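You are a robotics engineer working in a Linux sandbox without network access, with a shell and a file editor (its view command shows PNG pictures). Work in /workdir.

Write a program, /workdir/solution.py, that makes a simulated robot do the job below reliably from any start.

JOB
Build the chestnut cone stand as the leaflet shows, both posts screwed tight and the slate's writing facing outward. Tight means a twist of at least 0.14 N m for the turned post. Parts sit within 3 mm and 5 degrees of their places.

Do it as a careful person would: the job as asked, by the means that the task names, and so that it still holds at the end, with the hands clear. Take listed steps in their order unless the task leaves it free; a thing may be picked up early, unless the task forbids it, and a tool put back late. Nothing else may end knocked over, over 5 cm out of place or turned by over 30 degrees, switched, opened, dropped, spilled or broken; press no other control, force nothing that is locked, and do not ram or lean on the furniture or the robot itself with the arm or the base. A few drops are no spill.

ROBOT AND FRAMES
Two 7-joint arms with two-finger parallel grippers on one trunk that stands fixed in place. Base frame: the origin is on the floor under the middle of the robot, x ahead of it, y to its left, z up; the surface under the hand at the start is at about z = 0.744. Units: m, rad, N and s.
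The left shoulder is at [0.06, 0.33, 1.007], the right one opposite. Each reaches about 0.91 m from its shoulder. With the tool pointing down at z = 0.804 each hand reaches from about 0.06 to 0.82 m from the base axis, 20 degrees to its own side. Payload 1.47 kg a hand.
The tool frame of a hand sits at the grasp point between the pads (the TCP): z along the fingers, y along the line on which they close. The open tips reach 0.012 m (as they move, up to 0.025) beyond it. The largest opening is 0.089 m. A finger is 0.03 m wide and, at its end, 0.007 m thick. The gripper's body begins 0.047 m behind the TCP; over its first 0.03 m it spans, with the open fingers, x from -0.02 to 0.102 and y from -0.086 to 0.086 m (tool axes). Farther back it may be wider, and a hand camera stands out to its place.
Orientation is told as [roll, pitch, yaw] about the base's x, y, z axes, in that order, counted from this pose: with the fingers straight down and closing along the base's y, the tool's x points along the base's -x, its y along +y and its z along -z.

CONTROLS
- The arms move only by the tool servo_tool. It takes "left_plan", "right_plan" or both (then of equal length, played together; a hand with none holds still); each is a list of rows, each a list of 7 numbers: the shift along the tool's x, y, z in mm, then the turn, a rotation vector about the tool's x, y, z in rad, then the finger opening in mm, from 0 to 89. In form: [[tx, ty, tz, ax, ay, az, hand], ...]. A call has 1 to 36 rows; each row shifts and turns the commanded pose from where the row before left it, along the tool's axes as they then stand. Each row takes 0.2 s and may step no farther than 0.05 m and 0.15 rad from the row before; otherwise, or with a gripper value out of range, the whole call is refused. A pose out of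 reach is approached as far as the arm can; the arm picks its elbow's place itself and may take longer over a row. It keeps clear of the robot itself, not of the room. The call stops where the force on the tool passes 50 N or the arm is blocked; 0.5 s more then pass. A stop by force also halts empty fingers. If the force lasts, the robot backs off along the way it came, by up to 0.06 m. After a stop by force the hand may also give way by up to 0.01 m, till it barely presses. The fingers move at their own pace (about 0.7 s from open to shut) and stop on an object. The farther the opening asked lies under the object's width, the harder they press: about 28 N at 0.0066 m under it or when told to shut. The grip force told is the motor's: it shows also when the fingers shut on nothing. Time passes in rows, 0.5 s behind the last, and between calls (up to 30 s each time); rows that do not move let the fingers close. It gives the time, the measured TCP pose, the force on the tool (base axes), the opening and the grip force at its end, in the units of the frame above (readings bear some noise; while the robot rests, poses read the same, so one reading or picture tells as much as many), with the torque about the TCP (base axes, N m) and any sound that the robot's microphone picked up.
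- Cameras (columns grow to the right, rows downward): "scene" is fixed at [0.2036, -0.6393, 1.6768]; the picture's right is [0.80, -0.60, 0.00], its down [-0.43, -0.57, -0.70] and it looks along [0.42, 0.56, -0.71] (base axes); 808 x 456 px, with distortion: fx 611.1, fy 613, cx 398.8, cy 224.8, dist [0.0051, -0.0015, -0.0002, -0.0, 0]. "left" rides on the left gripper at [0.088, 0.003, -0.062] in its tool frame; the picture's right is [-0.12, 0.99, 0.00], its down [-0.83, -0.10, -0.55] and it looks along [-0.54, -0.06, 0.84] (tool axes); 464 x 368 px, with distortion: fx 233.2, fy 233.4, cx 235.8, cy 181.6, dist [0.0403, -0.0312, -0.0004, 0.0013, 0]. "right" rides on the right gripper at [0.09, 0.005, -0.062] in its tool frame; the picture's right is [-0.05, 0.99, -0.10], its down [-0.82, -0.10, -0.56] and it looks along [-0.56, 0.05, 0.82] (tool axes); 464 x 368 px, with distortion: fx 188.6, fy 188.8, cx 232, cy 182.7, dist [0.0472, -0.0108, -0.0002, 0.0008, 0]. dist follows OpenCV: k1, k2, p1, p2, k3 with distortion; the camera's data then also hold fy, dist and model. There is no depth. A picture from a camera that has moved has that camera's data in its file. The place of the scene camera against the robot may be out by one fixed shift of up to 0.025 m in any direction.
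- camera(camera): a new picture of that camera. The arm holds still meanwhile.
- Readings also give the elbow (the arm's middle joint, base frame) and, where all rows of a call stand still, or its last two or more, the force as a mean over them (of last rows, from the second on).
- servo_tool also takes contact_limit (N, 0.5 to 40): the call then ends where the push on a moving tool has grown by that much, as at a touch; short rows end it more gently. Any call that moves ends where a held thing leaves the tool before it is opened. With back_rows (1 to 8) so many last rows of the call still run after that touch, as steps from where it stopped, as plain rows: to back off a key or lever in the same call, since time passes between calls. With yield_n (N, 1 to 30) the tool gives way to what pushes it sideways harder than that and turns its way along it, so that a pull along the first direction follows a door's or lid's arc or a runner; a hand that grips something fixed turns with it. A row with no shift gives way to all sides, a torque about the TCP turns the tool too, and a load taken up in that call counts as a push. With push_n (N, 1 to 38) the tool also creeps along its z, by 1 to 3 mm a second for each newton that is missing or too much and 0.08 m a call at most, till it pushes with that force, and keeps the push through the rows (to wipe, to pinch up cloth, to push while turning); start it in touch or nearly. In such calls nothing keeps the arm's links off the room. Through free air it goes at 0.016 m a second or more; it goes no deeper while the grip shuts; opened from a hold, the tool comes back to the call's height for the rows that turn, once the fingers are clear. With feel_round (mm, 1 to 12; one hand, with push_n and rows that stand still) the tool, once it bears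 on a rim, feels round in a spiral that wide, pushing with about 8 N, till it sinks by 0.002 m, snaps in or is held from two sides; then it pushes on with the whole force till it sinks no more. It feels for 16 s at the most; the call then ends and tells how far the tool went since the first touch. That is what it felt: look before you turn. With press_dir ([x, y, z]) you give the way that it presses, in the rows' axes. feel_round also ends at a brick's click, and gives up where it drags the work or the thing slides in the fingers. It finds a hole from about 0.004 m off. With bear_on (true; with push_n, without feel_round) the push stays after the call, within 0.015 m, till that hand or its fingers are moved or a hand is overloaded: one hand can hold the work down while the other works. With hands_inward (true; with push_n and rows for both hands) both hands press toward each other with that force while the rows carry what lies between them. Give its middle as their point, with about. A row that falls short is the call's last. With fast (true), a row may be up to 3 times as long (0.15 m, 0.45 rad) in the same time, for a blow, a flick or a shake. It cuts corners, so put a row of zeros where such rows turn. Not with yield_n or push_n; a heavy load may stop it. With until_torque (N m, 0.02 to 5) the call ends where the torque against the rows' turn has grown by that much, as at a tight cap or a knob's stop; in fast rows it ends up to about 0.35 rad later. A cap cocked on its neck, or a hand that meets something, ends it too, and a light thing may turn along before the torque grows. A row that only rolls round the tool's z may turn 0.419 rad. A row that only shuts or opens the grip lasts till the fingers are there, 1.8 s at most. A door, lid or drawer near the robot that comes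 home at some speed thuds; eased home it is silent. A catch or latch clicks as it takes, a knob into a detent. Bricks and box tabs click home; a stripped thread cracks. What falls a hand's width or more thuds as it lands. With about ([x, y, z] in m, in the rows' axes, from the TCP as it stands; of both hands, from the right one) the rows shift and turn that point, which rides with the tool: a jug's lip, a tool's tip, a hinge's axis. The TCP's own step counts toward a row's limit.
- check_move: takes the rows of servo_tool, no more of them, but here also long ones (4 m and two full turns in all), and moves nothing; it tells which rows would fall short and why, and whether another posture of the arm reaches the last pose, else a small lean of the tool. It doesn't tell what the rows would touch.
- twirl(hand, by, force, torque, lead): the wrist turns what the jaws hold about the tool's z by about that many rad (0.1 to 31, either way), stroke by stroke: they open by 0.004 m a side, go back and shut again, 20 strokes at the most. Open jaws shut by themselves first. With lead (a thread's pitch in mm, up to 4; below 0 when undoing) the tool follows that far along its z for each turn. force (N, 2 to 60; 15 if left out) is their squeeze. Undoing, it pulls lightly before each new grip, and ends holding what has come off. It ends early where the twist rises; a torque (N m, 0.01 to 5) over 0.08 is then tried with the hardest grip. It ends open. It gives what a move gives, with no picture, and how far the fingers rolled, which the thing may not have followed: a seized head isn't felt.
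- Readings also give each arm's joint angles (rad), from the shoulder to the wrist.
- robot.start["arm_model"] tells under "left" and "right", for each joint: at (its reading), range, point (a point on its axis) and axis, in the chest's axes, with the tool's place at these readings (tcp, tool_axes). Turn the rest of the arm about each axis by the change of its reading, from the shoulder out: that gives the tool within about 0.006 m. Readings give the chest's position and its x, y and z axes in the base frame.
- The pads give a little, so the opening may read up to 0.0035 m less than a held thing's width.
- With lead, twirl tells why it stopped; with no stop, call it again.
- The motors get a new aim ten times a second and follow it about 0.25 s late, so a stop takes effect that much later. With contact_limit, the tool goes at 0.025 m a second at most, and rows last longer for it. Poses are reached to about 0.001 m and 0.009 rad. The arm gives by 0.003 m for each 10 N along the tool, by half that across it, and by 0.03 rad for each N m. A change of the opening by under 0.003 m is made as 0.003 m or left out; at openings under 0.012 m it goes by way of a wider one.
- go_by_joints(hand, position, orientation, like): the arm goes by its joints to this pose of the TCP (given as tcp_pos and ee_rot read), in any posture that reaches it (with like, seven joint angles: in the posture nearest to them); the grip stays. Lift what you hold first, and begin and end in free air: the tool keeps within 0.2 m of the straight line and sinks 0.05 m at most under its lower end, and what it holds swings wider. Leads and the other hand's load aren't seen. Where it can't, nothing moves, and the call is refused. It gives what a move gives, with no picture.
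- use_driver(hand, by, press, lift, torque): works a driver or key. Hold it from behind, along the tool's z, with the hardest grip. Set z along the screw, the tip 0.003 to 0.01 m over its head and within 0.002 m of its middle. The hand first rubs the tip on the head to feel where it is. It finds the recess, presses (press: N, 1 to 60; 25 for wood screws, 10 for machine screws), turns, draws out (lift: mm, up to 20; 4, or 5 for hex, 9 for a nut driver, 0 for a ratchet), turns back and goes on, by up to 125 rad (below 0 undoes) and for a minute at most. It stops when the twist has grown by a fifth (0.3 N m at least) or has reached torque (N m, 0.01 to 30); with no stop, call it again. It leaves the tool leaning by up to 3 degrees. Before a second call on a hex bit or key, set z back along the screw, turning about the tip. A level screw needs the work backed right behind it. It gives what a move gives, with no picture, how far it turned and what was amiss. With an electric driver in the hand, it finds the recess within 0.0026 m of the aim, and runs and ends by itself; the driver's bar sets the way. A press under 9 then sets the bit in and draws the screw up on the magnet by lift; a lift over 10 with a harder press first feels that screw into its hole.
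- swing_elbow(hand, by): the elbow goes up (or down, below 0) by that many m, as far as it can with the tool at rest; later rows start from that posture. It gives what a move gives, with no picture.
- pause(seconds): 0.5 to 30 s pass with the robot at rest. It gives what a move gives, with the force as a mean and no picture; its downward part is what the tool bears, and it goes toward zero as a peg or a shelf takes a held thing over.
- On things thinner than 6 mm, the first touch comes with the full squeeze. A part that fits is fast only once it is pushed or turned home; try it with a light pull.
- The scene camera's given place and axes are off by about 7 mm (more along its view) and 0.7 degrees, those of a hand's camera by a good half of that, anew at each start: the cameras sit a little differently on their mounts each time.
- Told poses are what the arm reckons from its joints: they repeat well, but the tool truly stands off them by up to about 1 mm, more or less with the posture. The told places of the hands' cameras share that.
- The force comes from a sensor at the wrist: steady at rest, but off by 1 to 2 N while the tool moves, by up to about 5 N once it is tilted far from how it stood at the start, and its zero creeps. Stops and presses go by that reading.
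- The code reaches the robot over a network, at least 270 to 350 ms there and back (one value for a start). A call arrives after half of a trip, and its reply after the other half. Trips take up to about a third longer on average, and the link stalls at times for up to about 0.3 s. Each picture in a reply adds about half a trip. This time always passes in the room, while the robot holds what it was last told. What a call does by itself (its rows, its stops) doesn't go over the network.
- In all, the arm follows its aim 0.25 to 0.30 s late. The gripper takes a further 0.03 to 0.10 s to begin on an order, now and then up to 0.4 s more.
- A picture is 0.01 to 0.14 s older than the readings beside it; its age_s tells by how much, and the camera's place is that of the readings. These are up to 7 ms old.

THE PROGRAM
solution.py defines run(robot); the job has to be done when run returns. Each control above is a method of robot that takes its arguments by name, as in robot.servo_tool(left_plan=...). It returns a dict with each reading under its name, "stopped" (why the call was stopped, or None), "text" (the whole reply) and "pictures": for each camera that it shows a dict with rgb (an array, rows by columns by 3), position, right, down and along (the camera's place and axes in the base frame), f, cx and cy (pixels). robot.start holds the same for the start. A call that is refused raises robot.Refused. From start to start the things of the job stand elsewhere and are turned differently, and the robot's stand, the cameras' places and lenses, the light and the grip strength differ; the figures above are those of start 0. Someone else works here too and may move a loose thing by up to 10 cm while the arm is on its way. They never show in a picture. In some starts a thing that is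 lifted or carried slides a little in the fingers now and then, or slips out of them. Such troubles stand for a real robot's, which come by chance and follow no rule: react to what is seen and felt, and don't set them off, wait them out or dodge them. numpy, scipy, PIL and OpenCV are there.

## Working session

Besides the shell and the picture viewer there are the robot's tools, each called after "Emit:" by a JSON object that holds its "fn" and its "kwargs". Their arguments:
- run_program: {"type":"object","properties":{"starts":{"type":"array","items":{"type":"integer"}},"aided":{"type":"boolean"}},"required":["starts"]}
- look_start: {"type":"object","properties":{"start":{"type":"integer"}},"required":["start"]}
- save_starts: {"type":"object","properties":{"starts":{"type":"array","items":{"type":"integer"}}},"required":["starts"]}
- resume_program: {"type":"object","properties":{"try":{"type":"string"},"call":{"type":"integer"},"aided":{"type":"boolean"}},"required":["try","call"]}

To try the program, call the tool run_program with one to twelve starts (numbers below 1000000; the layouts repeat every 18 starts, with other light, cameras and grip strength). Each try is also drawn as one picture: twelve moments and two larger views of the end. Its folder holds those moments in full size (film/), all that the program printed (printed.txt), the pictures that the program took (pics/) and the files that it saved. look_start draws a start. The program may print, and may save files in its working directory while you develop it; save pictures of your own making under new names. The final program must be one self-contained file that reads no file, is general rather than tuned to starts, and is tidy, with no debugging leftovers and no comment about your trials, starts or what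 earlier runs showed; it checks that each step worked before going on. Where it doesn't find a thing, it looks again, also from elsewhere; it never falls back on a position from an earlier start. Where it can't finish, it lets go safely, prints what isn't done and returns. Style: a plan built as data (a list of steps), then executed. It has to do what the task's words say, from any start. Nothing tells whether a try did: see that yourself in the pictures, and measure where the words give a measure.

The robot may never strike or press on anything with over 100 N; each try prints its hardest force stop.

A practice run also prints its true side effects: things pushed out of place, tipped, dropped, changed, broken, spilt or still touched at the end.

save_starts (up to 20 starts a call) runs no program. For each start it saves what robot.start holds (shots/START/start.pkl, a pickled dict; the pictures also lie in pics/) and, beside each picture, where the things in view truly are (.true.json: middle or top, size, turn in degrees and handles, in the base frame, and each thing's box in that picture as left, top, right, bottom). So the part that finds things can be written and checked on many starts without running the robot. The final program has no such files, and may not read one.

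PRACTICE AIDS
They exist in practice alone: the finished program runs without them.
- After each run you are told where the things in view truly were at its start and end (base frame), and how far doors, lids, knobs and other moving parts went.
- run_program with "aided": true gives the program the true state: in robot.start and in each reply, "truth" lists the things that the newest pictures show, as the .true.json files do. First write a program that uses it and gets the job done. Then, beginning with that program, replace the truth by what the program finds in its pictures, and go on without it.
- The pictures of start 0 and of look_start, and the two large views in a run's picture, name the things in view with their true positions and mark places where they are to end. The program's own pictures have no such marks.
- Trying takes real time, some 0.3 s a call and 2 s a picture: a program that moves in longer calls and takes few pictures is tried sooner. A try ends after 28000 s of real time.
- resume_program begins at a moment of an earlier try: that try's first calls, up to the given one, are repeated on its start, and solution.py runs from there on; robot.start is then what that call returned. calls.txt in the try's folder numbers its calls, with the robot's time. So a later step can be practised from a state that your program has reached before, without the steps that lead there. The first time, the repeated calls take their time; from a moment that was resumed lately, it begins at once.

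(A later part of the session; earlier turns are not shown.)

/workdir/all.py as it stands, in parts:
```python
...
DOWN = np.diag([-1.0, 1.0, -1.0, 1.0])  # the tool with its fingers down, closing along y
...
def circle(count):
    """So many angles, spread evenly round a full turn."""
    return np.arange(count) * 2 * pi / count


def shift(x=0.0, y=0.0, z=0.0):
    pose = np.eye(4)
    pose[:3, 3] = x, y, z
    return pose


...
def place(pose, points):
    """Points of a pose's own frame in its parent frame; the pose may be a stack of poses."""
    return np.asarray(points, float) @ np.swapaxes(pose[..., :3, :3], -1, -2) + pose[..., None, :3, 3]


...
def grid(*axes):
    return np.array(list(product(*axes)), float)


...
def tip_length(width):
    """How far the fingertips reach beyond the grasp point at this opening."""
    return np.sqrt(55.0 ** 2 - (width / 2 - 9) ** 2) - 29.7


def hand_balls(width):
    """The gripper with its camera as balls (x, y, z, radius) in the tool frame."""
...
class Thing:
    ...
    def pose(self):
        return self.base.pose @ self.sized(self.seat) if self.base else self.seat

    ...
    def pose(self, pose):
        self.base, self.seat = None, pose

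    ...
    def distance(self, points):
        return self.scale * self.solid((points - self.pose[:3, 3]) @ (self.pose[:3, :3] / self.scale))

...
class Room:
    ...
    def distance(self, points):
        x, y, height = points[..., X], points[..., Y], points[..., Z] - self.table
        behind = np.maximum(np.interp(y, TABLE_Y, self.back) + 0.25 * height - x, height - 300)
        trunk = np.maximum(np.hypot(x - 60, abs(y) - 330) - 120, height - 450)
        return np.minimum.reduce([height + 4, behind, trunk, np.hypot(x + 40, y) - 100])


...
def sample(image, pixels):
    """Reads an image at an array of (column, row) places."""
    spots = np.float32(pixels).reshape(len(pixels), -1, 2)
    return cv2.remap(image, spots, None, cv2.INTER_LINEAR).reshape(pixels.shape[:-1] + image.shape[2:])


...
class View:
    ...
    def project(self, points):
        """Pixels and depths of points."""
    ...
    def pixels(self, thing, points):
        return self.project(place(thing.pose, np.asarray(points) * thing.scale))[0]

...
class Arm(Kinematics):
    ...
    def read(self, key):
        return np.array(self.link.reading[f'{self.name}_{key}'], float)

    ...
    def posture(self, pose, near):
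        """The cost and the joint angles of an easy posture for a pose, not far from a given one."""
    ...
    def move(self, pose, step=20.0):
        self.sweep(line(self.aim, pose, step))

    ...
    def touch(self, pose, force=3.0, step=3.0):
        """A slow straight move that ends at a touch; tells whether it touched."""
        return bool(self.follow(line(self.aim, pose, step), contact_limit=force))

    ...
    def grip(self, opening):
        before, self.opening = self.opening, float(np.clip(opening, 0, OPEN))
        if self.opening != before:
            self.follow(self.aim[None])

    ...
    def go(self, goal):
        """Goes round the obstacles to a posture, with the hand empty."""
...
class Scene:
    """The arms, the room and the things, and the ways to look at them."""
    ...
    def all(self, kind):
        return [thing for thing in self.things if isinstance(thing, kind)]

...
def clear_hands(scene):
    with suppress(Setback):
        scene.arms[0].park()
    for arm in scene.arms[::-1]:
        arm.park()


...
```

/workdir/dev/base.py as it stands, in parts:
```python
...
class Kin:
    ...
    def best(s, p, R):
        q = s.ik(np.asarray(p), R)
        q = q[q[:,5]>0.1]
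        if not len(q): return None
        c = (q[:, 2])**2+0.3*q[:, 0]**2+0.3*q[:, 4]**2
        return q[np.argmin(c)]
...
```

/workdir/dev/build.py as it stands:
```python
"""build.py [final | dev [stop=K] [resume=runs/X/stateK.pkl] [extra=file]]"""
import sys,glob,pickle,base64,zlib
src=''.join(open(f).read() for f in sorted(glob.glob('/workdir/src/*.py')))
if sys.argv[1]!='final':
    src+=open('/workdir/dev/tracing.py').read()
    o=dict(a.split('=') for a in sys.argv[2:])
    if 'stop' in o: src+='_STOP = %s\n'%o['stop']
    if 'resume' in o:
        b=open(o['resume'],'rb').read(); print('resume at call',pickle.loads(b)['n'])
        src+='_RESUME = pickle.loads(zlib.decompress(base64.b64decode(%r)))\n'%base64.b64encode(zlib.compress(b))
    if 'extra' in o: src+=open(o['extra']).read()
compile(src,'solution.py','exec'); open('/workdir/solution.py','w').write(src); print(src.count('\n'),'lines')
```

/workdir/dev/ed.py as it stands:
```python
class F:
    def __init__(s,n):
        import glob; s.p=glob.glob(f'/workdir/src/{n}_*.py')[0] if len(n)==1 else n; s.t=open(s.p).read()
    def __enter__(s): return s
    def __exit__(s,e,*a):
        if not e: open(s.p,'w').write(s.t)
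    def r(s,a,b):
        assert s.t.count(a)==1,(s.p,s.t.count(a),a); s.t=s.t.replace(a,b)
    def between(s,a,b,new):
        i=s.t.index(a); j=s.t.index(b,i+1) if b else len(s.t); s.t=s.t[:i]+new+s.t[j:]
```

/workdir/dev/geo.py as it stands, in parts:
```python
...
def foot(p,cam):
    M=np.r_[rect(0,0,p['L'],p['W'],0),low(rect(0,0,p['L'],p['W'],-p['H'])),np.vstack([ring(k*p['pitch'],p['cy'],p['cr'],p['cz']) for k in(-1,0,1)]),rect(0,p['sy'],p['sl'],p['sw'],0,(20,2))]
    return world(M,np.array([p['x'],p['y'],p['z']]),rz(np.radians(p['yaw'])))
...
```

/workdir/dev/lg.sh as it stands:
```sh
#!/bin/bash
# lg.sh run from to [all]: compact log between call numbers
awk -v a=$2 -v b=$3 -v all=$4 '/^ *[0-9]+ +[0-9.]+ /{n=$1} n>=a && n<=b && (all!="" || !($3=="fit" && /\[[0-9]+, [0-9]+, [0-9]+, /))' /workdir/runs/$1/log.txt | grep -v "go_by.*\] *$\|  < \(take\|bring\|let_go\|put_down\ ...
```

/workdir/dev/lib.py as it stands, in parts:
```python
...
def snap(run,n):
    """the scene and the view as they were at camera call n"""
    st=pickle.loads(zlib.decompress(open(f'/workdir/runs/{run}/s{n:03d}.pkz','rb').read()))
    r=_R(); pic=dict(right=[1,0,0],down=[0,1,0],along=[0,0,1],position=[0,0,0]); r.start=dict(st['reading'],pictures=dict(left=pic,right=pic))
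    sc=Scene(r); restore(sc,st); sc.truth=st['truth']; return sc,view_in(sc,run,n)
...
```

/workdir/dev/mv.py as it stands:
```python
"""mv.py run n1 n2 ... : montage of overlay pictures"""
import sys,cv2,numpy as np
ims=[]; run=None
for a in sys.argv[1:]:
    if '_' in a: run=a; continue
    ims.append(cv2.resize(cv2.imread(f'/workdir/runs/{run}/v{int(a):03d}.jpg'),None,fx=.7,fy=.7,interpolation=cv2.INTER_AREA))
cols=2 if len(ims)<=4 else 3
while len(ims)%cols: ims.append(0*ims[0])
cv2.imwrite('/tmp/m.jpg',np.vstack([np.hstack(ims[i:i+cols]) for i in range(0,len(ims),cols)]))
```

View /tmp/m.jpg

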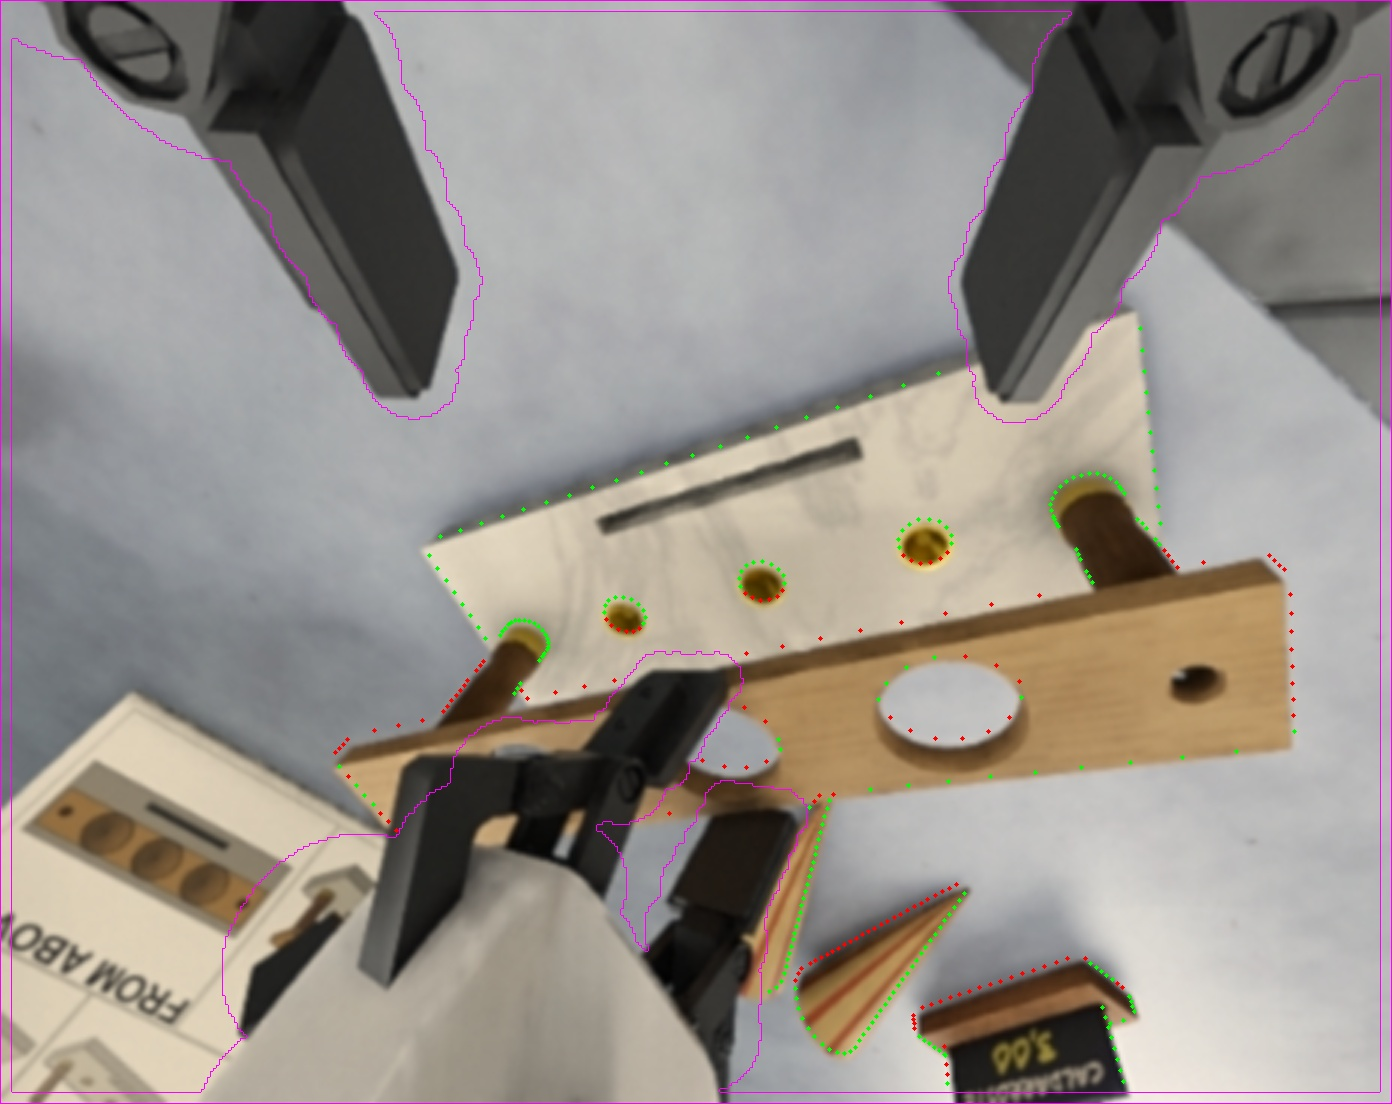

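```bash
cd /workdir && bash dev/lg.sh 017_start0 134 215 | grep -v "^ [a-z]"; echo; bash dev/lg.sh 017_start7 134 230 | grep -v "^ [a-z]"
```

```text
 134 fit post@[678. 85.1 821.4] rpy[0.6 -0.5 -133.4] [134] share 0.88/47 moved [-0. 0.2 -1.3] 0.8° err [-0.03 0.15 -2.07]
 134 SEATED post True err [0. -0.11 -0.79]
 134 STEP 4 lay the rail on the posts
 134 > slide_rail
 138 l 1 -> [778.4 22.5 838.2] w61.9 g0.0 F[-0.2 0.6 -0.7] 
 139 fit rail@[832.1 -14.8 751.2] rpy[0. 0. 94.6] [139] share 0.83/93 moved [-0.4 0.3 0. ] 0.1° err [0.05 0.2 0.19]
 140 l 1 -> [788.7 23.8 821.1] w61.9 g0.0 F[0.1 0.8 -0.6] 
 141 l 14c5 -> [818.2 26.3 774.6] w61.9 g0.1 F[-0.2 0.4 -0.9] 
 141 short of [0.1 0.1 0.1]
 142 l 1 -> [818.1 26.2 774.5] w53.2 g0.0 F[0. 0.4 -0.8] 
 143 l 1 -> [818.2 26.1 774.8] w50.5 g0.6 F[0.1 0.6 -0.4] 
 144 l 1 -> [818.1 26.1 774.4] w47.1 g0.0 F[0. 0.3 -0.8] 
 145 l 1 -> [818.3 26.3 775.4] w44.5 g1.1 F[0.6 0.8 0.1] 
 146 l 26c8.0 -> [806.7 21.3 775.2] w44.1 g0.2 F[0. 0.5 -0.3] @5 TOUCH
 147 l 1 -> [806.8 21.5 775.3] w61.9 g0.0 F[-0.3 0.6 -0.8] 
 148 l 6 -> [777.9 21.4 821.1] w61.9 g0.2 F[0. 0.7 -0.8] 
 153 l 1 -> [699.3 -28.9 869.8] w88.9 g0.1 F[-0.1 0.5 -0.6] 
 154 fit rail@[798.8 -20.8 751.2] rpy[0. 0. 70.9] [149, 154] share 0.05/199 moved [-1.8 0.8 0. ] 3.2° err [-18.22 -1.81 0.19]
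 154 ! SETBACK in slide_rail the rail did not go where it was slid
 154 STEP 4 lay the rail on the posts
 154 > free_hands
 158 > Scene.relearn
 170 < Scene.relearn scale 1.051 table 744.9
 170 > slide_rail
 171 r 1 -> [717.6 -274.1 1065.2] w62.3 g0.1 F[-0.6 -0.3 -0.6] 
 173 fit rail@[816.4 -18.3 751.2] rpy[0. 0. -83.5] [173] share 0.94/95 moved [0. 0.7 0. ] 0.0° err [-0.65 0.68 0.19]
 174 r 2 -> [791.7 -63.3 824.2] w62.3 g0.0 F[-0.5 -0.5 -0.4] 
 175 r 14c5 -> [813.3 -61.5 774.8] w62.3 g0.0 F[-0.3 -0.4 -1.3] 
 175 short of [-0.4 -0.6 0.6]
 176 r 1 -> [813.5 -61.2 774. ] w53.6 g0.0 F[-0.3 -0.3 -1.2] 
 177 r 1 -> [813.5 -61.2 774.1] w50.5 g0.2 F[-0.4 -0.4 -1.1] 
 178 r 1 -> [813.6 -61. 774.8] w46.7 g0.1 F[-0.5 -0.3 -1. ] 
 179 r 1 -> [813.8 -61.3 774.6] w44.1 g0.4 F[-0.6 0. -0.7] 
 180 r 21c8.0 -> [801.8 -66.6 774.9] w44.1 g0.3 F[-0.8 -0.7 0.3] @4 TOUCH
 181 r 1 -> [802. -66.1 774.3] w61.9 g0.1 F[-0.6 -0.1 -0.7] 
 182 r 6 -> [779.2 -67.1 825.4] w61.9 g0.0 F[-0.6 0.1 -0.8] 
 185 r 1 -> [743.5 18.6 873.9] w88.9 g0.0 F[-0.8 0.3 -2.3] 
 186 fit rail@[827.1 -27.8 751.2] rpy[0. 0. -104.3] [183, 186] share 0.19/208 moved [3.7 2.1 0. ] 6.1° err [26.15 -2.76 0.19]
 186 ! SETBACK in slide_rail the rail did not go where it was slid
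 186 STEP 4 lay the rail on the posts
 186 > free_hands
 188 > Scene.relearn
 200 < Scene.relearn scale 1.051 table 744.9
 200 > slide_rail
 201 r 1 -> [718.1 -274.3 1064.9] w61.9 g0.1 F[-0.4 -0.4 -0.6] 
 203 fit rail@[800.7 -24.8 751.2] rpy[0. 0. 93.8] [203] share 0.94/96 moved [0. 0.5 0. ] 0.0° err [-0.27 0.19 0.19]
 204 r 2 -> [773.7 -68.6 824.8] w61.9 g0.1 F[-0.9 0. -0.7] 
 205 r 14c5 -> [795.4 -66.9 774.4] w61.9 g0.1 F[-0.7 0.2 -0.6] 
 205 short of [-0.7 0.3 0.2]
 206 r 1 -> [795.3 -66.9 774.5] w52.8 g0.0 F[-0.8 0.2 -0.5] 
 207 r 1 -> [795.4 -67. 774.6] w50.2 g0.0 F[-0.7 0. -0.7] 
 208 r 1 -> [796. -67.2 774.4] w46.7 g0.1 F[-0.6 0. -1.3] 
 209 r 1 -> [796. -67.1 774.5] w43.7 g0.4 F[-0.6 -0.2 -1.2] 
 210 r 21c8.0 -> [706.8 -103.1 775.1] w44.1 g1.5 F[-1.2 0.1 0. ] @19 TOUCH
 211 r 1 -> [707.3 -103. 774.3] w61.9 g0.1 F[-1.3 0. -1.8] 
 212 r 6 -> [686.6 -95.5 825.1] w61.9 g0.0 F[-0.4 0.4 -1.8] 
 215 r 1 -> [649.8 -19.3 873.6] w88.9 g0.1 F[-1.2 0.2 -2.4] 

 134 fit foot@[684.3 -4.3 769.1] rpy[0. 0. -77.7] [134] share 0.98/94 moved [-1. 0.2 0. ] 0.0° err [0.29 -0.31 1.15]
 134 fit post@[729.6 -142.3 818.2] rpy[-0.2 -0. -77.7] [134] share 0.88/48 moved [-0. -0. -0.7] 0.2° err [-0.43 -0.25 -1.29]
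 134 SEATED post True err [-0.4 -0.24 -0.58]
 134 STEP 4 lay the rail on the posts
 134 > slide_rail
 139 l 1 -> [362.5 612.9 1139.5] w60.7 g0.0 F[0.2 0.3 0.2] 
 142 fit rail@[857.4 87.1 751.2] rpy[0. 0. -91.] [142] share 0.86/116 moved [1.1 0.5 0. ] 0.0° err [1.44 0.15 1.19]
 143 l 2 -> [807.2 47.2 817.3] w60.7 g0.1 F[0.1 -0.7 -0.2] 
 144 l 14c5 -> [842.1 47.6 775.7] w60.7 g0.0 F[0.1 -0.8 -0.3] 
 144 short of [0.1 0. 1. ]
 145 l 1 -> [842. 47.4 775.3] w52.2 g0.3 F[0.4 -0.9 0.2] 
 146 l 1 -> [842.4 47.4 775.7] w49.2 g0.1 F[0.9 -0.6 1.5] 
 147 l 1 -> [841.4 46.8 774.9] w45.9 g0.7 F[0.7 0.1 1.6] 
 148 l 1 -> [841.1 47.2 774.5] w42.9 g0.7 F[0.4 -1.5 1.8] 
 149 l 16c8.0 -> [815.4 45.8 774.9] w42.5 g0.3 F[-0.3 -0.8 0.6] @8 TOUCH
 150 l 1 -> [816.6 45.9 774. ] w60.3 g0.0 F[-0.1 -0.5 -0.2] 
 151 l 6 -> [780.7 44.8 817.1] w60.3 g0.0 F[-0.3 -0.7 -0.1] 
 154 l 1 -> [749.8 40.2 877.5] w88.8 g0.0 F[-0.4 -0.2 -0.2] 
 155 fit rail@[825.9 85.1 751.2] rpy[0. 0. -94.1] [152, 155] share 0.98/198 moved [1.5 -2.2 0. ] 12.1° err [0.9 0.15 1.19]
 155 < slide_rail 
 155 > slide_rail
 156 l 1 -> [749.8 40.2 877.4] w60.7 g0.0 F[-0.2 -0.2 -0.3] 
 158 fit rail@[824.7 85.4 751.2] rpy[0. 0. -94.] [158] share 0.69/105 moved [-1.2 0.3 0. ] 0.1° err [-0.33 0.42 1.19]
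 159 l 1 -> [792.3 48.1 825.1] w60.7 g0.1 F[0.3 -0.3 -0.2] 
 160 l 14c5 -> [814. 46.4 775.5] w60.7 g0.1 F[0. -0.4 -0.9] 
 160 short of [-0.1 0.2 0.8]
 161 l 1 -> [813.8 46.3 775.1] w52.2 g0.0 F[0. -0.2 -0.1] 
 162 l 1 -> [813.9 46.1 775.3] w48.8 g0.1 F[0.1 -0.3 0.3] 
 163 l 1 -> [814.1 46.7 774.6] w45.9 g0.1 F[-0.2 -0.4 -0.4] 
 164 l 1 -> [814.3 46.4 775. ] w42.9 g0.1 F[0. -0.3 -0.4] 
 165 l 9c8.0 -> [791.8 44.5 776.4] w42.9 g0.2 F[-0.6 -0.6 1.7] @8 TOUCH
 166 l 1 -> [792.1 44.9 775.4] w61.1 g0.1 F[-0.2 0.1 0. ] 
 167 l 6 -> [769.5 43.8 825.5] w61.1 g0.1 F[0.1 -0.2 0.1] 
 170 l 1 -> [722.3 38.5 878.2] w88.8 g0.1 F[-0.3 -0.2 -0.1] 
 171 fit rail@[794.6 84.4 751.2] rpy[0. 0. -90.9] [168, 171] share 0.98/197 moved [-1.5 -0.5 0. ] 5.9° err [0.64 -0.64 1.19]
 171 < slide_rail 
 171 > slide_rail
 172 l 1 -> [722.3 38.5 878.2] w60.7 g0.1 F[-0.3 -0.2 0. ] 
 174 fit rail@[793.9 84.9 751.2] rpy[0. 0. -90.8] [174] share 0.73/105 moved [-0.7 0.6 0. ] 0.1° err [-0.11 -0.08 1.19]
 175 l 1 -> [762.7 45.9 824.6] w60.7 g0.0 F[0. -0.3 -0.2] 
 176 l 14c5 -> [785.7 44.8 775.7] w60.7 g0.1 F[-0.1 0. -0.1] 
 176 short of [0.2 -0.4 1. ]
 177 l 1 -> [785.5 45.1 775.2] w52.2 g0.0 F[-0.2 -0.1 -0.1] 
 178 l 1 -> [785.5 45. 775.3] w48.8 g0.3 F[-0.1 -0.3 -0.2] 
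 179 l 1 -> [785.5 45.2 774.7] w45.1 g0.0 F[0. -0.3 -0.2] 
 180 l 1 -> [785.6 45.2 775. ] w42.2 g0.8 F[-0.2 -0.1 0.4] 
 181 l 6c8.0 -> [777.7 67.9 777.6] w42.9 g1.6 F[0.3 -1.4 3.6] 
 182 l 1 -> [777.3 69. 775.6] w60.7 g0.0 F[0. 0. 0.1] 
 183 l 6 -> [754.9 65.9 825. ] w60.7 g0.1 F[0.4 -0.1 0. ] 
 186 l 1 -> [746.2 53.3 891.1] w88.8 g0.0 F[0. 0.2 0. ] 
 187 fit rail@[782.6 105.4 751.2] rpy[0. 0. -89.2] [184, 187] share 0.99/184 moved [3. -4. 0.] 7.3° err [0.6 -0.65 1.19]
 187 < slide_rail 
 187 STEP 4 lay the rail on the posts
 187 > free_hands
 189 > Scene.relearn
 197 r 1 -> [419.1 -285. 1073.1] w88.8 g0.1 F[-1.4 0.7 0.5] 
 201 < Scene.relearn scale 0.996 table 745.2
 201 > slide_rail
 204 l 1 -> [363.5 612.9 1140.1] w60.7 g0.0 F[0.1 0.4 -0.1] 
 207 fit rail@[781.1 105. 751.2] rpy[0. 0. -89.] [207] share 0.65/95 moved [-1.5 -0.3 0. ] 0.2° err [-0.95 -0.97 1.19]
 208 l 1 -> [770.6 144.8 827.9] w60.7 g0.0 F[0.2 0.1 0.4] 
 209 l 14c5 -> [778.2 145.4 772.5] w60.7 g0.1 F[0.8 0.4 0. ] 
 209 short of [-0. 0.6 0. ]
 210 l 1 -> [778.3 145.3 773. ] w51.4 g0.1 F[0.6 0.2 0.1] 
 211 l 1 -> [778.3 145.2 773. ] w48.8 g0.1 F[0.8 -0.1 0.2] 
 212 l 1 -> [778.2 145.2 773.1] w48.1 g18.6 F[0.8 0.1 0.1] 
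 213 l 6c8.0 -> [758.9 143.8 772.9] w48.1 g18.6 F[0.3 -0.1 0.1] 
 214 l 1 -> [758.9 144.3 773.2] w60.3 g0.1 F[0.2 0. 0.1] 
 215 l 6 -> [750.8 142.7 827.8] w60.3 g0.0 F[0.9 0.2 -0.1] 
 220 l 1 -> [734.5 49. 890.3] w88.4 g0.1 F[0.1 -0.3 0. ] 
 221 fit rail@[768.6 105.4 751.2] rpy[0. 0. -80.1] [216, 221] share 0.97/185 moved [1. 0. 0.] 0.1° err [0.63 -0.61 1.19]
 221 < slide_rail 
 222 l 1 -> [734.5 49. 890.2] w73.6 g0.1 F[-0.1 0. -0.1] 
 226 fit rail@[768.7 106.4 751.2] rpy[0. 0. -80.2] [226] share 0.95/81 moved [0.1 1. 0. ] 0.1° err [0.74 0.39 1.19]
 227 l 1 -> [765.7 125. 824.5] w73.6 g0.0 F[0.4 0.3 0.4] 
 228 l 14c5 -> [768.1 112.5 779.9] w73.6 g0.1 F[0.8 0.2 0.4] @14 TOUCH
 228 short of [0.1 2. 8.3]
 228 ! SETBACK in take the fingers met something on their way to the rail
 228 STEP 4 lay the rail on the posts
 228 > free_hands
 229 l 1 -> [767.8 112.7 779.5] w81.8 g0.0 F[0.5 0.1 0.2] 
 230 l 6 -> [764.3 127.5 831.5] w81.8 g0.1 F[0.7 0.2 -0.1] 
```

```bash
cd /workdir/dev && cat > t13.py <<'E'
from lib import *
run='017_start7'
sc,v=snap(run,226); a=v.arm
T=a.pose.copy(); T[:3,3]=[768.1,112.5,779.9]
print(T)
b=hand_balls(73.6); c=place(T,b[:,:3])
for t in sc.things:
    d=t.distance(c)-b[:,3]; i=d.argsort()[:2]
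    if d.min()<40: print(t.name,t.centre,d[i],b[i],c[i])
E
python3 t13.py; awk '$1==228 || $1==252 || $1==276' ../runs/017_start7/log.txt | grep servo | cut -c1-150; bash lg.sh 017_start7 245 278 | grep -v "^ [a-z]" | grep -A3 "fit rail"; python3 mv.py 017_start7 221 226
```

```text
[[ -0.16   0.99   0.04 768.1 ]
 [  0.95   0.17  -0.27 112.5 ]
 [ -0.27  -0.    -0.96 779.9 ]
 [  0.     0.     0.     1.  ]]
foot [684.52  -4.21 769.12] [4.7  5.02] [[-11.5  -40.3   14.26   3.5 ]
 [ -4.   -40.3   14.26   3.5 ]] [[730.85  91.01 769.39]
 [729.64  98.12 767.35]]
rail [768.63 105.39 751.19] [8.77 9.9 ] [[ 11.5  -40.3   14.26   3.5 ]
 [  4.   -40.3   14.26   3.5 ]] [[727.13 112.82 763.13]
 [728.35 105.71 765.17]]
cone [696.   291.34 763.67] [37.56 88.57] [[  97.    0.  -73.   27.]
 [  68.    0. -105.   14.]] [[749.22 224.14 823.7 ]
 [752.51 205.24 862.4 ]]
post [668.5  140.09 818.92] [19.24 21.86] [[  6.   -62.8  -44.24   9.  ]
 [  0.   -57.92 -61.46  11.  ]] [[703.28 119.57 820.95]
 [708.31 119.33 839.14]]
 228  682.0    servo l 14{'contact_limit': 5} -> [768.1 112.5 779.9] w73.6 g0.1 F[0.8 0.2 0.4] T[-0.04  0.12 -0.01] stopped in row 14 (left hand): the
 252  727.2    servo l 14{'contact_limit': 5} -> [767.5 112.4 779.7] w73.6 g0.2 F[0.2 0.3 1.1] T[-0.01  0.17 -0.03] stopped in row 14 (left hand): the
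 276  773.3    servo l 14{'contact_limit': 5} -> [767.4 113.2 779.8] w74.0 g0.4 F[0.2 0.2 0.9] T[-0.01  0.09 -0.01] stopped in row 14 (left hand): the
 250 fit rail@[768.1 106.4 751.2] rpy[0. 0. -80.2] [250] share 0.86/95 moved [-0.6 0.1 0. ] 0.0° err [0.12 0.44 1.19]
 251 l 1 -> [765. 125.3 825.2] w73.6 g0.0 F[0.2 0.2 0.3] 
 252 l 14c5 -> [767.5 112.4 779.7] w73.6 g0.2 F[0.2 0.3 1.1] @14 TOUCH
 252 short of [0.1 1.9 8.1]
--
 274 fit rail@[768.3 106.7 751.2] rpy[0. 0. -80.2] [274] share 0.85/96 moved [0.2 0.2 0. ] 0.0° err [0.33 0.66 1.19]
 275 l 1 -> [765.3 125.7 824.4] w73.6 g0.0 F[0.3 -0.1 0. ] 
 276 l 14c5 -> [767.4 113.2 779.8] w74.0 g0.4 F[0.2 0.2 0.9] @14 TOUCH
 276 short of [-0.2 2.5 8.2]
```

View /tmp/m.jpg

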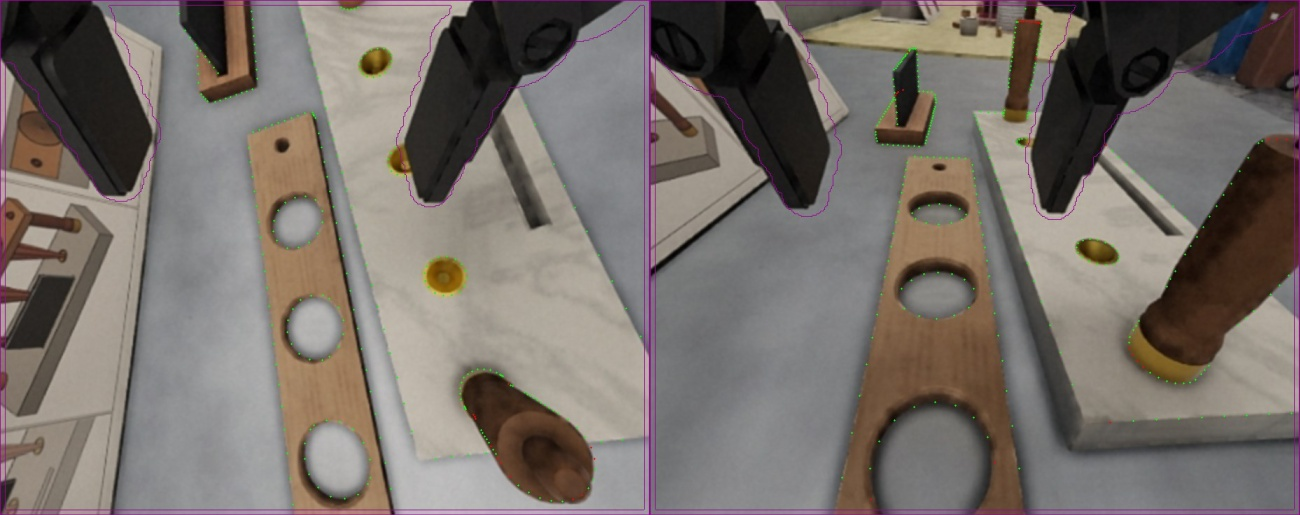

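```bash
cd /workdir && ls runs/017_start7/state*; grep -n "^ *134\b" runs/017_start7/calls.txt | head -2; cat > dev/x1.py <<'E'

def _run(robot):
    sc = Scene(robot); clear_hands(sc); a = sc.arms[0]; w = 60.0
    a.grip(w)
    def T(c, h): return sc.foot.pose @ shift(-20, -57.5 * sc.foot.scale - c - 7 - w / 2, 24 * sc.foot.scale + tip_length(w) + h) @ DOWN
    a.go(a.posture(T(0, 60), a.joints)[1])
    for c in (-4, -1, 1, 3, 5, 7, 9, 12):
        a.move(T(c, 6)); a.touch(T(c, -26), force=2, step=1.0)
        print(c, (inv(T(c, 0)) @ a.pose)[:3, 3].round(1), a.read('wrist_force'), a.width)
        a.move(T(c, 6))
    a.move(T(c, 60))
E
python3 dev/build.py dev resume=runs/017_start7/state134.pkl extra=dev/x1.py
```

```text
runs/017_start7/state000.pkl
runs/017_start7/state037.pkl
runs/017_start7/state086.pkl
runs/017_start7/state134.pkl
runs/017_start7/state187.pkl
runs/017_start7/state228.pkl
runs/017_start7/state252.pkl
134:134 508.8 s camera
resume at call 134
2071 lines
```

Emit:
{"fn": "resume_program", "kwargs": {"try": "017_start7", "call": 134, "aided": true}}

```text
start 7: the program ran to its end; ended at 589 s after 34 calls; force stops 0; side effects: none; picture: runs/018_start7/film.png
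truly, at the start (base frame, m): marble foot middle [0.685, -0.004, 0.76], turned -78.0 degrees; holed rail middle [0.856, 0.087, 0.75], turned -91.0 degrees; paper cone middle [0.676, 0.288, 0.76], turned 101.0 degrees; paper cone middle [0.67, 0.38, 0.76], turned 95.0 degrees; paper cone middle [0.672, 0.493, 0.76], turned 82.0 degrees; price slate middle [0.856, -0.176, 0.78], turned 96.0 degrees; turned post middle [0.612, -0.222, 0.757], turned -170.0 degrees; turned post middle [0.566, -0.349, 0.757], turned -71.0 degrees
truly, at the end (base frame, m): marble foot middle [0.684, -0.004, 0.76], turned -78.0 degrees; holed rail middle [0.856, 0.087, 0.75], turned -91.0 degrees; paper cone middle [0.676, 0.288, 0.76], turned 101.0 degrees; paper cone middle [0.67, 0.38, 0.76], turned 95.0 degrees; paper cone middle [0.672, 0.493, 0.76], turned 82.0 degrees; price slate middle [0.856, -0.176, 0.78], turned 96.0 degrees; turned post middle [0.73, -0.142, 0.821], turned 2.0 degrees; turned post middle [0.668, 0.14, 0.821], turned 93.0 degrees; slate holder middle [0.856, -0.176, 0.752], turned -84.0 degrees; cone stand leaflet middle [1.027, 0.059, 0.888], turned -89.0 degrees
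-4 [ 0.1 -0.2 -0.8] [-0.2  0.3  0.7] 59.9
-1 [ 0.4 -0.5  0.4] [0.2 0.1 0.2] 59.9
1 [-0.9  0.5  7.2] [0.2 0.3 0.1] 59.9
3 [0.5 0.1 7.3] [0.  0.3 0.4] 59.9
5 [-0.3  0.1  7.3] [-0.1  0.4  0.8] 59.9
7 [ 0.6  0.1 24. ] [0.  0.5 0.4] 59.9
9 [-0.  -0.2 24.1] [0.5 0.  0.2] 59.9
12 [-0.5 -0.  24. ] [-0.1  0.1  0.7] 59.9
```

```bash
cd /workdir/dev && PYTHONPATH=. python3 - <<'E'
from ed import F
with F('a') as f:
    f.between('''    finger = np.vstack([''','''    body = [''','''    knuckle = np.array([[y - 9, z + 29.7], [z + 29.7, 9 - y]]) / 55  # along and across the bent outer link
    finger = np.vstack([
        grid([-11.5, -4, 4, 11.5], [y + 3.5], z - np.array([3.5, 11, 19, 27, 35]), [3.5]),
        grid([-9, 0, 9], [y + 9], z - np.array([11, 19, 27, 35]), [4]),
        grid([-8, 8], [y + 9], [z - 45], [8]),
        grid([-7, 7], [y + 18], [z - 54], [8]),
        grid([-6, 6], [y + 26], [z - 62], [9]),
        grid([-7, 7], [y / 2 + 15], [z / 2 - 61], [10]),
        np.c_[[0, 0, 0], [[47, 16], [31, 9], [15, 4]] @ knuckle + [35, -92], [9, 11, 12]],
        [[0, 10, -66, 20], [0, 30, -91, 21], [0, 14, -115, 33]]])
''')
E
cat > t14.py <<'E'
from lib import *
ims=[]
for run,n in (('017_start1',196),('017_start0',356),('017_start4',387),('017_start4',270),('017_start0',267),('017_start2',344)):
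    try: sc,v=snap(run,n)
    except Exception: continue
    o=v.arm.other; b=hand_balls(o.width); c=place(o.pose,b[:,:3]); p,d=v.project(c); k=5
    im=cv2.resize((v.rgb[...,::-1]/255).clip(0,1)**.55*255,None,fx=k,fy=k,interpolation=cv2.INTER_CUBIC).clip(0,255).astype(np.uint8)
    m=np.zeros(im.shape[:2],np.uint8)
    for q,dd,r in zip(p,d,b[:,3]): cv2.circle(m,np.int32((q+.5)*k).tolist(),int(k*v.focal[0]*r/dd),1,-1)
    cv2.drawContours(im,cv2.findContours(m,cv2.RETR_LIST,cv2.CHAIN_APPROX_NONE)[0],-1,(255,0,255),1)
    u=np.int32(v.project(place(o.pose,[[0,0,-35]]))[0][0]*k); im=np.pad(im,((400,400),(400,400),(0,0)))[u[1]+50:u[1]+750,u[0]+50:u[0]+750]
    ims.append(cv2.resize(im[::-1,::-1],(450,450),interpolation=cv2.INTER_AREA))
while len(ims)%3: ims.append(0*ims[0])
cv2.imwrite('/tmp/m.jpg',np.vstack([np.hstack(ims[i:i+3]) for i in range(0,len(ims),3)]))
E
python3 t14.py
```

```text
(no output)
```

View /tmp/m.jpg

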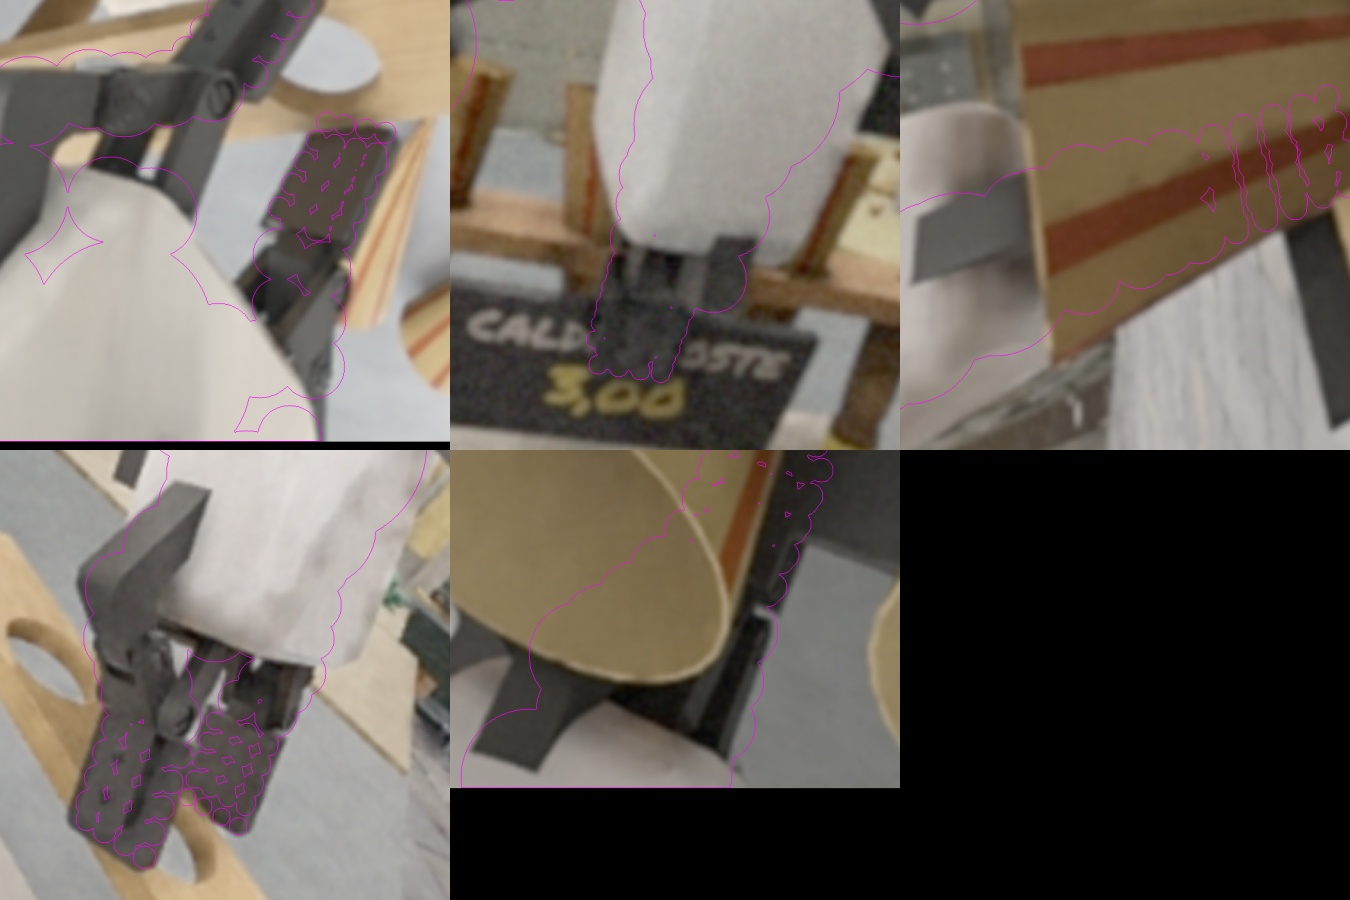

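```bash
cd /workdir && bash dev/lg.sh 017_start3 241 275 | grep -v "^ [a-z]" | head -30;  bash dev/lg.sh 017_start3 298 350 | head -40; python3 dev/mv.py 017_start3 $(ls runs/017_start3/v3[1-4]*.jpg | sed 's/.*v0*\([0-9]*\).jpg/\1/' | sed -n '2,3p;$p')
```

```text
 241 fit cone@[555.7 -59.8 843.3] rpy[-1.1 0.4 -138. ] [240, 241] share 0.69/66 moved [1.3 -0.8 -0.9] 1.2° err [0.59 0.59 -1.34]
 241 SEATED cone True err [-0.53 1. -0.46]
 241 STEP 7 set in the third cone
 244 l 11 -> [468. -31.9 1017.6] w61.9 g0.0 F[-1.1 -0.1 -0.1] 
 247 l 1 -> [735.9 217.9 839.8] w65.0 g0.1 F[-1. -0.7 -0.2] 
 248 fit cone@[701.3 207.5 752.4] rpy[-0. 80.2 18.3] [248] share 0.97/59 moved [1. 0.9 0. ] 0.1° err [-0.17 1.73 0.19]
 249 l 2 -> [736.2 219.6 819.9] w65.0 g0.0 F[-1. -0.8 -0.2] 
 250 l 14c5 -> [736.3 219.2 765.2] w65.0 g0.0 F[-1.1 -0.8 -0.2] 
 250 short of [0.1 0.1 0.3]
 251 l 1 -> [736.3 219.2 765.4] w55.9 g0.0 F[-1.3 -0.8 -0.3] 
 252 l 1 -> [736.3 219.2 765.4] w52.8 g1.5 F[-1.2 -0.9 -0.1] 
 253 l 1 -> [736.3 219.2 765.6] w52.1 g9.1 F[-1.5 -0.7 0.4] 
 254 l 8 -> [736. 218.7 824.9] w52.1 g9.7 F[-1.1 -0.8 -0.5] 
 255 l 18 -> [735.3 219.8 873.7] w47.9 g0.0 F[-1. -0.8 -0.8] @4 the held thing left the tool
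 256 l 1 -> [735.3 219.9 874. ] w45.2 g0.0 F[-1. -0.8 -0.1] 
 257 l 1 -> [735.3 219.9 874. ] w42.2 g0.0 F[-1. -0.8 -0.2] 
 257 ! SETBACK in bring the cone slipped out of the fingers
 257 STEP 7 set in the third cone
 257 > free_hands
 259 > Scene.relearn
 261 l 1 -> [426.5 282. 1060. ] w88.5 g0.1 F[-0.8 -0.9 -0.1] 
 271 < Scene.relearn scale 0.932 table 735.1
 273 l 1 -> [364. 612.4 1139.5] w64.2 g0.0 F[-1.3 -0.8 -0.1] 
 298 fit cone@[500.7 -109.7 844. ] rpy[-1.9 0.3 -137.9] [297, 298] share 0.77/81 moved [0.7 -0.6 -0.2] 1.9° err [-0.68 0.85 -0.67]
 298 SEATED cone True err [-1.05 0.88 -0.46]
 298 STEP 8 stand the slate in the slot, its writing outward
 301 l 11 -> [438.9 -105.7 1011.6] w61.9 g0.0 F[-1.3 -0.7 0.3] 
 306 l 1 -> [667. 468.5 901.4] w88.9 g0.0 F[-1.1 -0.4 -0.1] 
 307 fit slate holder@[712.9 395.7 742.6] rpy[0. 0. 4.9] [307] share 0.95/38 moved [-0.6 -0.5 0. ] 0.1° err [-0.14 -0.27 -0.44]
 307 > writing_on
 307 < writing_on 0.8282809
 308 l 1 -> [667.1 468.4 901.3] w30.0 g0.1 F[-1.2 -0.5 -0.1] 
 310 fit slate holder@[711.5 395.9 742.6] rpy[0. 0. 4.9] [310] share 0.96/52 moved [-1.3 0.2 0. ] 0.1° err [-1.48 -0.11 -0.44]
 311 l 2 -> [710.7 395.8 850.8] w30.0 g0.0 F[-1.2 -0.7 -0.4] 
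 312 l 14c5 -> [711.6 396.1 796.1] w30.0 g0.0 F[-1.1 -0.1 0. ] 
 312 short of [0.1 0.2 0.5]
 313 l 1 -> [711.8 396. 796.5] w6.5 g28.5 F[-0.6 -0.7 -0.1] 
 314 l 8 -> [710.9 396. 856.2] w6.5 g27.9 F[-1.5 -0.4 -1.3] 
 315 l 36 -> [644.2 296.1 1024.6] w0.0 g22.8 F[-0.9 -0.3 -0.1] @20 the held thing left the tool
 315 ! SETBACK in bring the slate slipped out of the fingers
 315 STEP 8 stand the slate in the slot, its writing outward
 315 > free_hands
 316 > Scene.relearn
 318 l 1 -> [425.8 282.3 1059.1] w88.9 g0.1 F[-1.3 -0.6 -0.1] 
 344 < Scene.relearn scale 0.932 table 735.1
 foot@[545.5 -48.7 757.5] rpy[0. 0. -137.9] err [-0.5 0.25 0.02]
 rail@[554.9 -59.1 842.3] rpy[0. 0. -137.9]* err [-0.13 -0.13 -0.68]
 slate holder@[711.5 395.9 742.6] rpy[0. 0. 4.9] 
 cone@[610.2 -9.2 844.2] rpy[0. 0. -137.9]* err [0.25 -0.17 -0.46]
 cone@[554.9 -59.1 844.2] rpy[0. 0. -137.9]* err [-0.13 0.87 -0.46]
 post@[655.2 31.4 804.1] rpy[0. 0. -137.9]* err [-0.75 0.43 -1.51]
 post@[454.5 -149.7 804.1] rpy[0. 0. -137.9]* err [-0.52 0.31 -1.51]
 cone@[499.5 -109.1 844.2] rpy[0. 0. -137.9]* err [-1.52 0.9 -0.46]
 slate@[523.6 -23.8 731.9] rpy[9.9 1.3 -137.4] err [-144.44 -320.83 -31.06]
 348 fit slate@[521.3 -22.3 731.9] rpy[9.9 1.3 -136. ] [348] share 0.46/39 moved [-2.3 1.5 0. ] 1.4° err [-146.71 -319.34 -31.06]
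 348 STEP 8 stand the slate in the slot, its writing outward
 348 > free_hands
```

```bash
cd /workdir/dev && cat > t15.py <<'E'
from lib import *
import os
ims=[]
for run in sorted(glob.glob('/workdir/runs/01[57]_start*')):
    run=os.path.basename(run); best={}
    for f in sorted(glob.glob(f'/workdir/runs/{run}/s[0-9]*.pkz'))[14::1]:
        n=int(f[-7:-4])
        st=pickle.loads(zlib.decompress(open(f,'rb').read()))
        t=[t for t in st['truth'] or [] if t['name']=='price slate']
        if not t: continue
        d=1000*(np.array(st['pic']['position'])-t[0]['centre']); yaw=radians(t[0]['yaw']); c=d@[-np.sin(yaw),np.cos(yaw),0]/norm(d)
        q=abs(c)/norm(d)
        if norm(d)>170 and q>best.get(c>0,(0,))[0]: best[c>0]=(q,n)
    for k in (False,):
        if k not in best: continue
        sc,v=snap(run,best[k][1])
        if not sc.all(Slate): continue
        s=sc.all(Slate)[0]; side=np.sign((v.eye-s.centre)@s.pose[:3,1])
        P=grid(np.linspace(-70,70,280)*-side,[3.5*side],np.linspace(65,-5,140)); im=sample(v.rgb,v.pixels(s,P).reshape(280,140,2)).transpose(1,0,2)[...,::-1].clip(0,255).astype(np.uint8).copy()
        cv2.putText(im,run[2:]+' %d'%best[k][1],(2,12),0,.4,(0,255,0)); ims.append(im)
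while len(ims)%4: ims.append(0*ims[0])
cv2.imwrite('/tmp/m.jpg',np.vstack([np.hstack(ims[i:i+4]) for i in range(0,len(ims),4)]))
E
python3 t15.py
```

```text
(no output)
```

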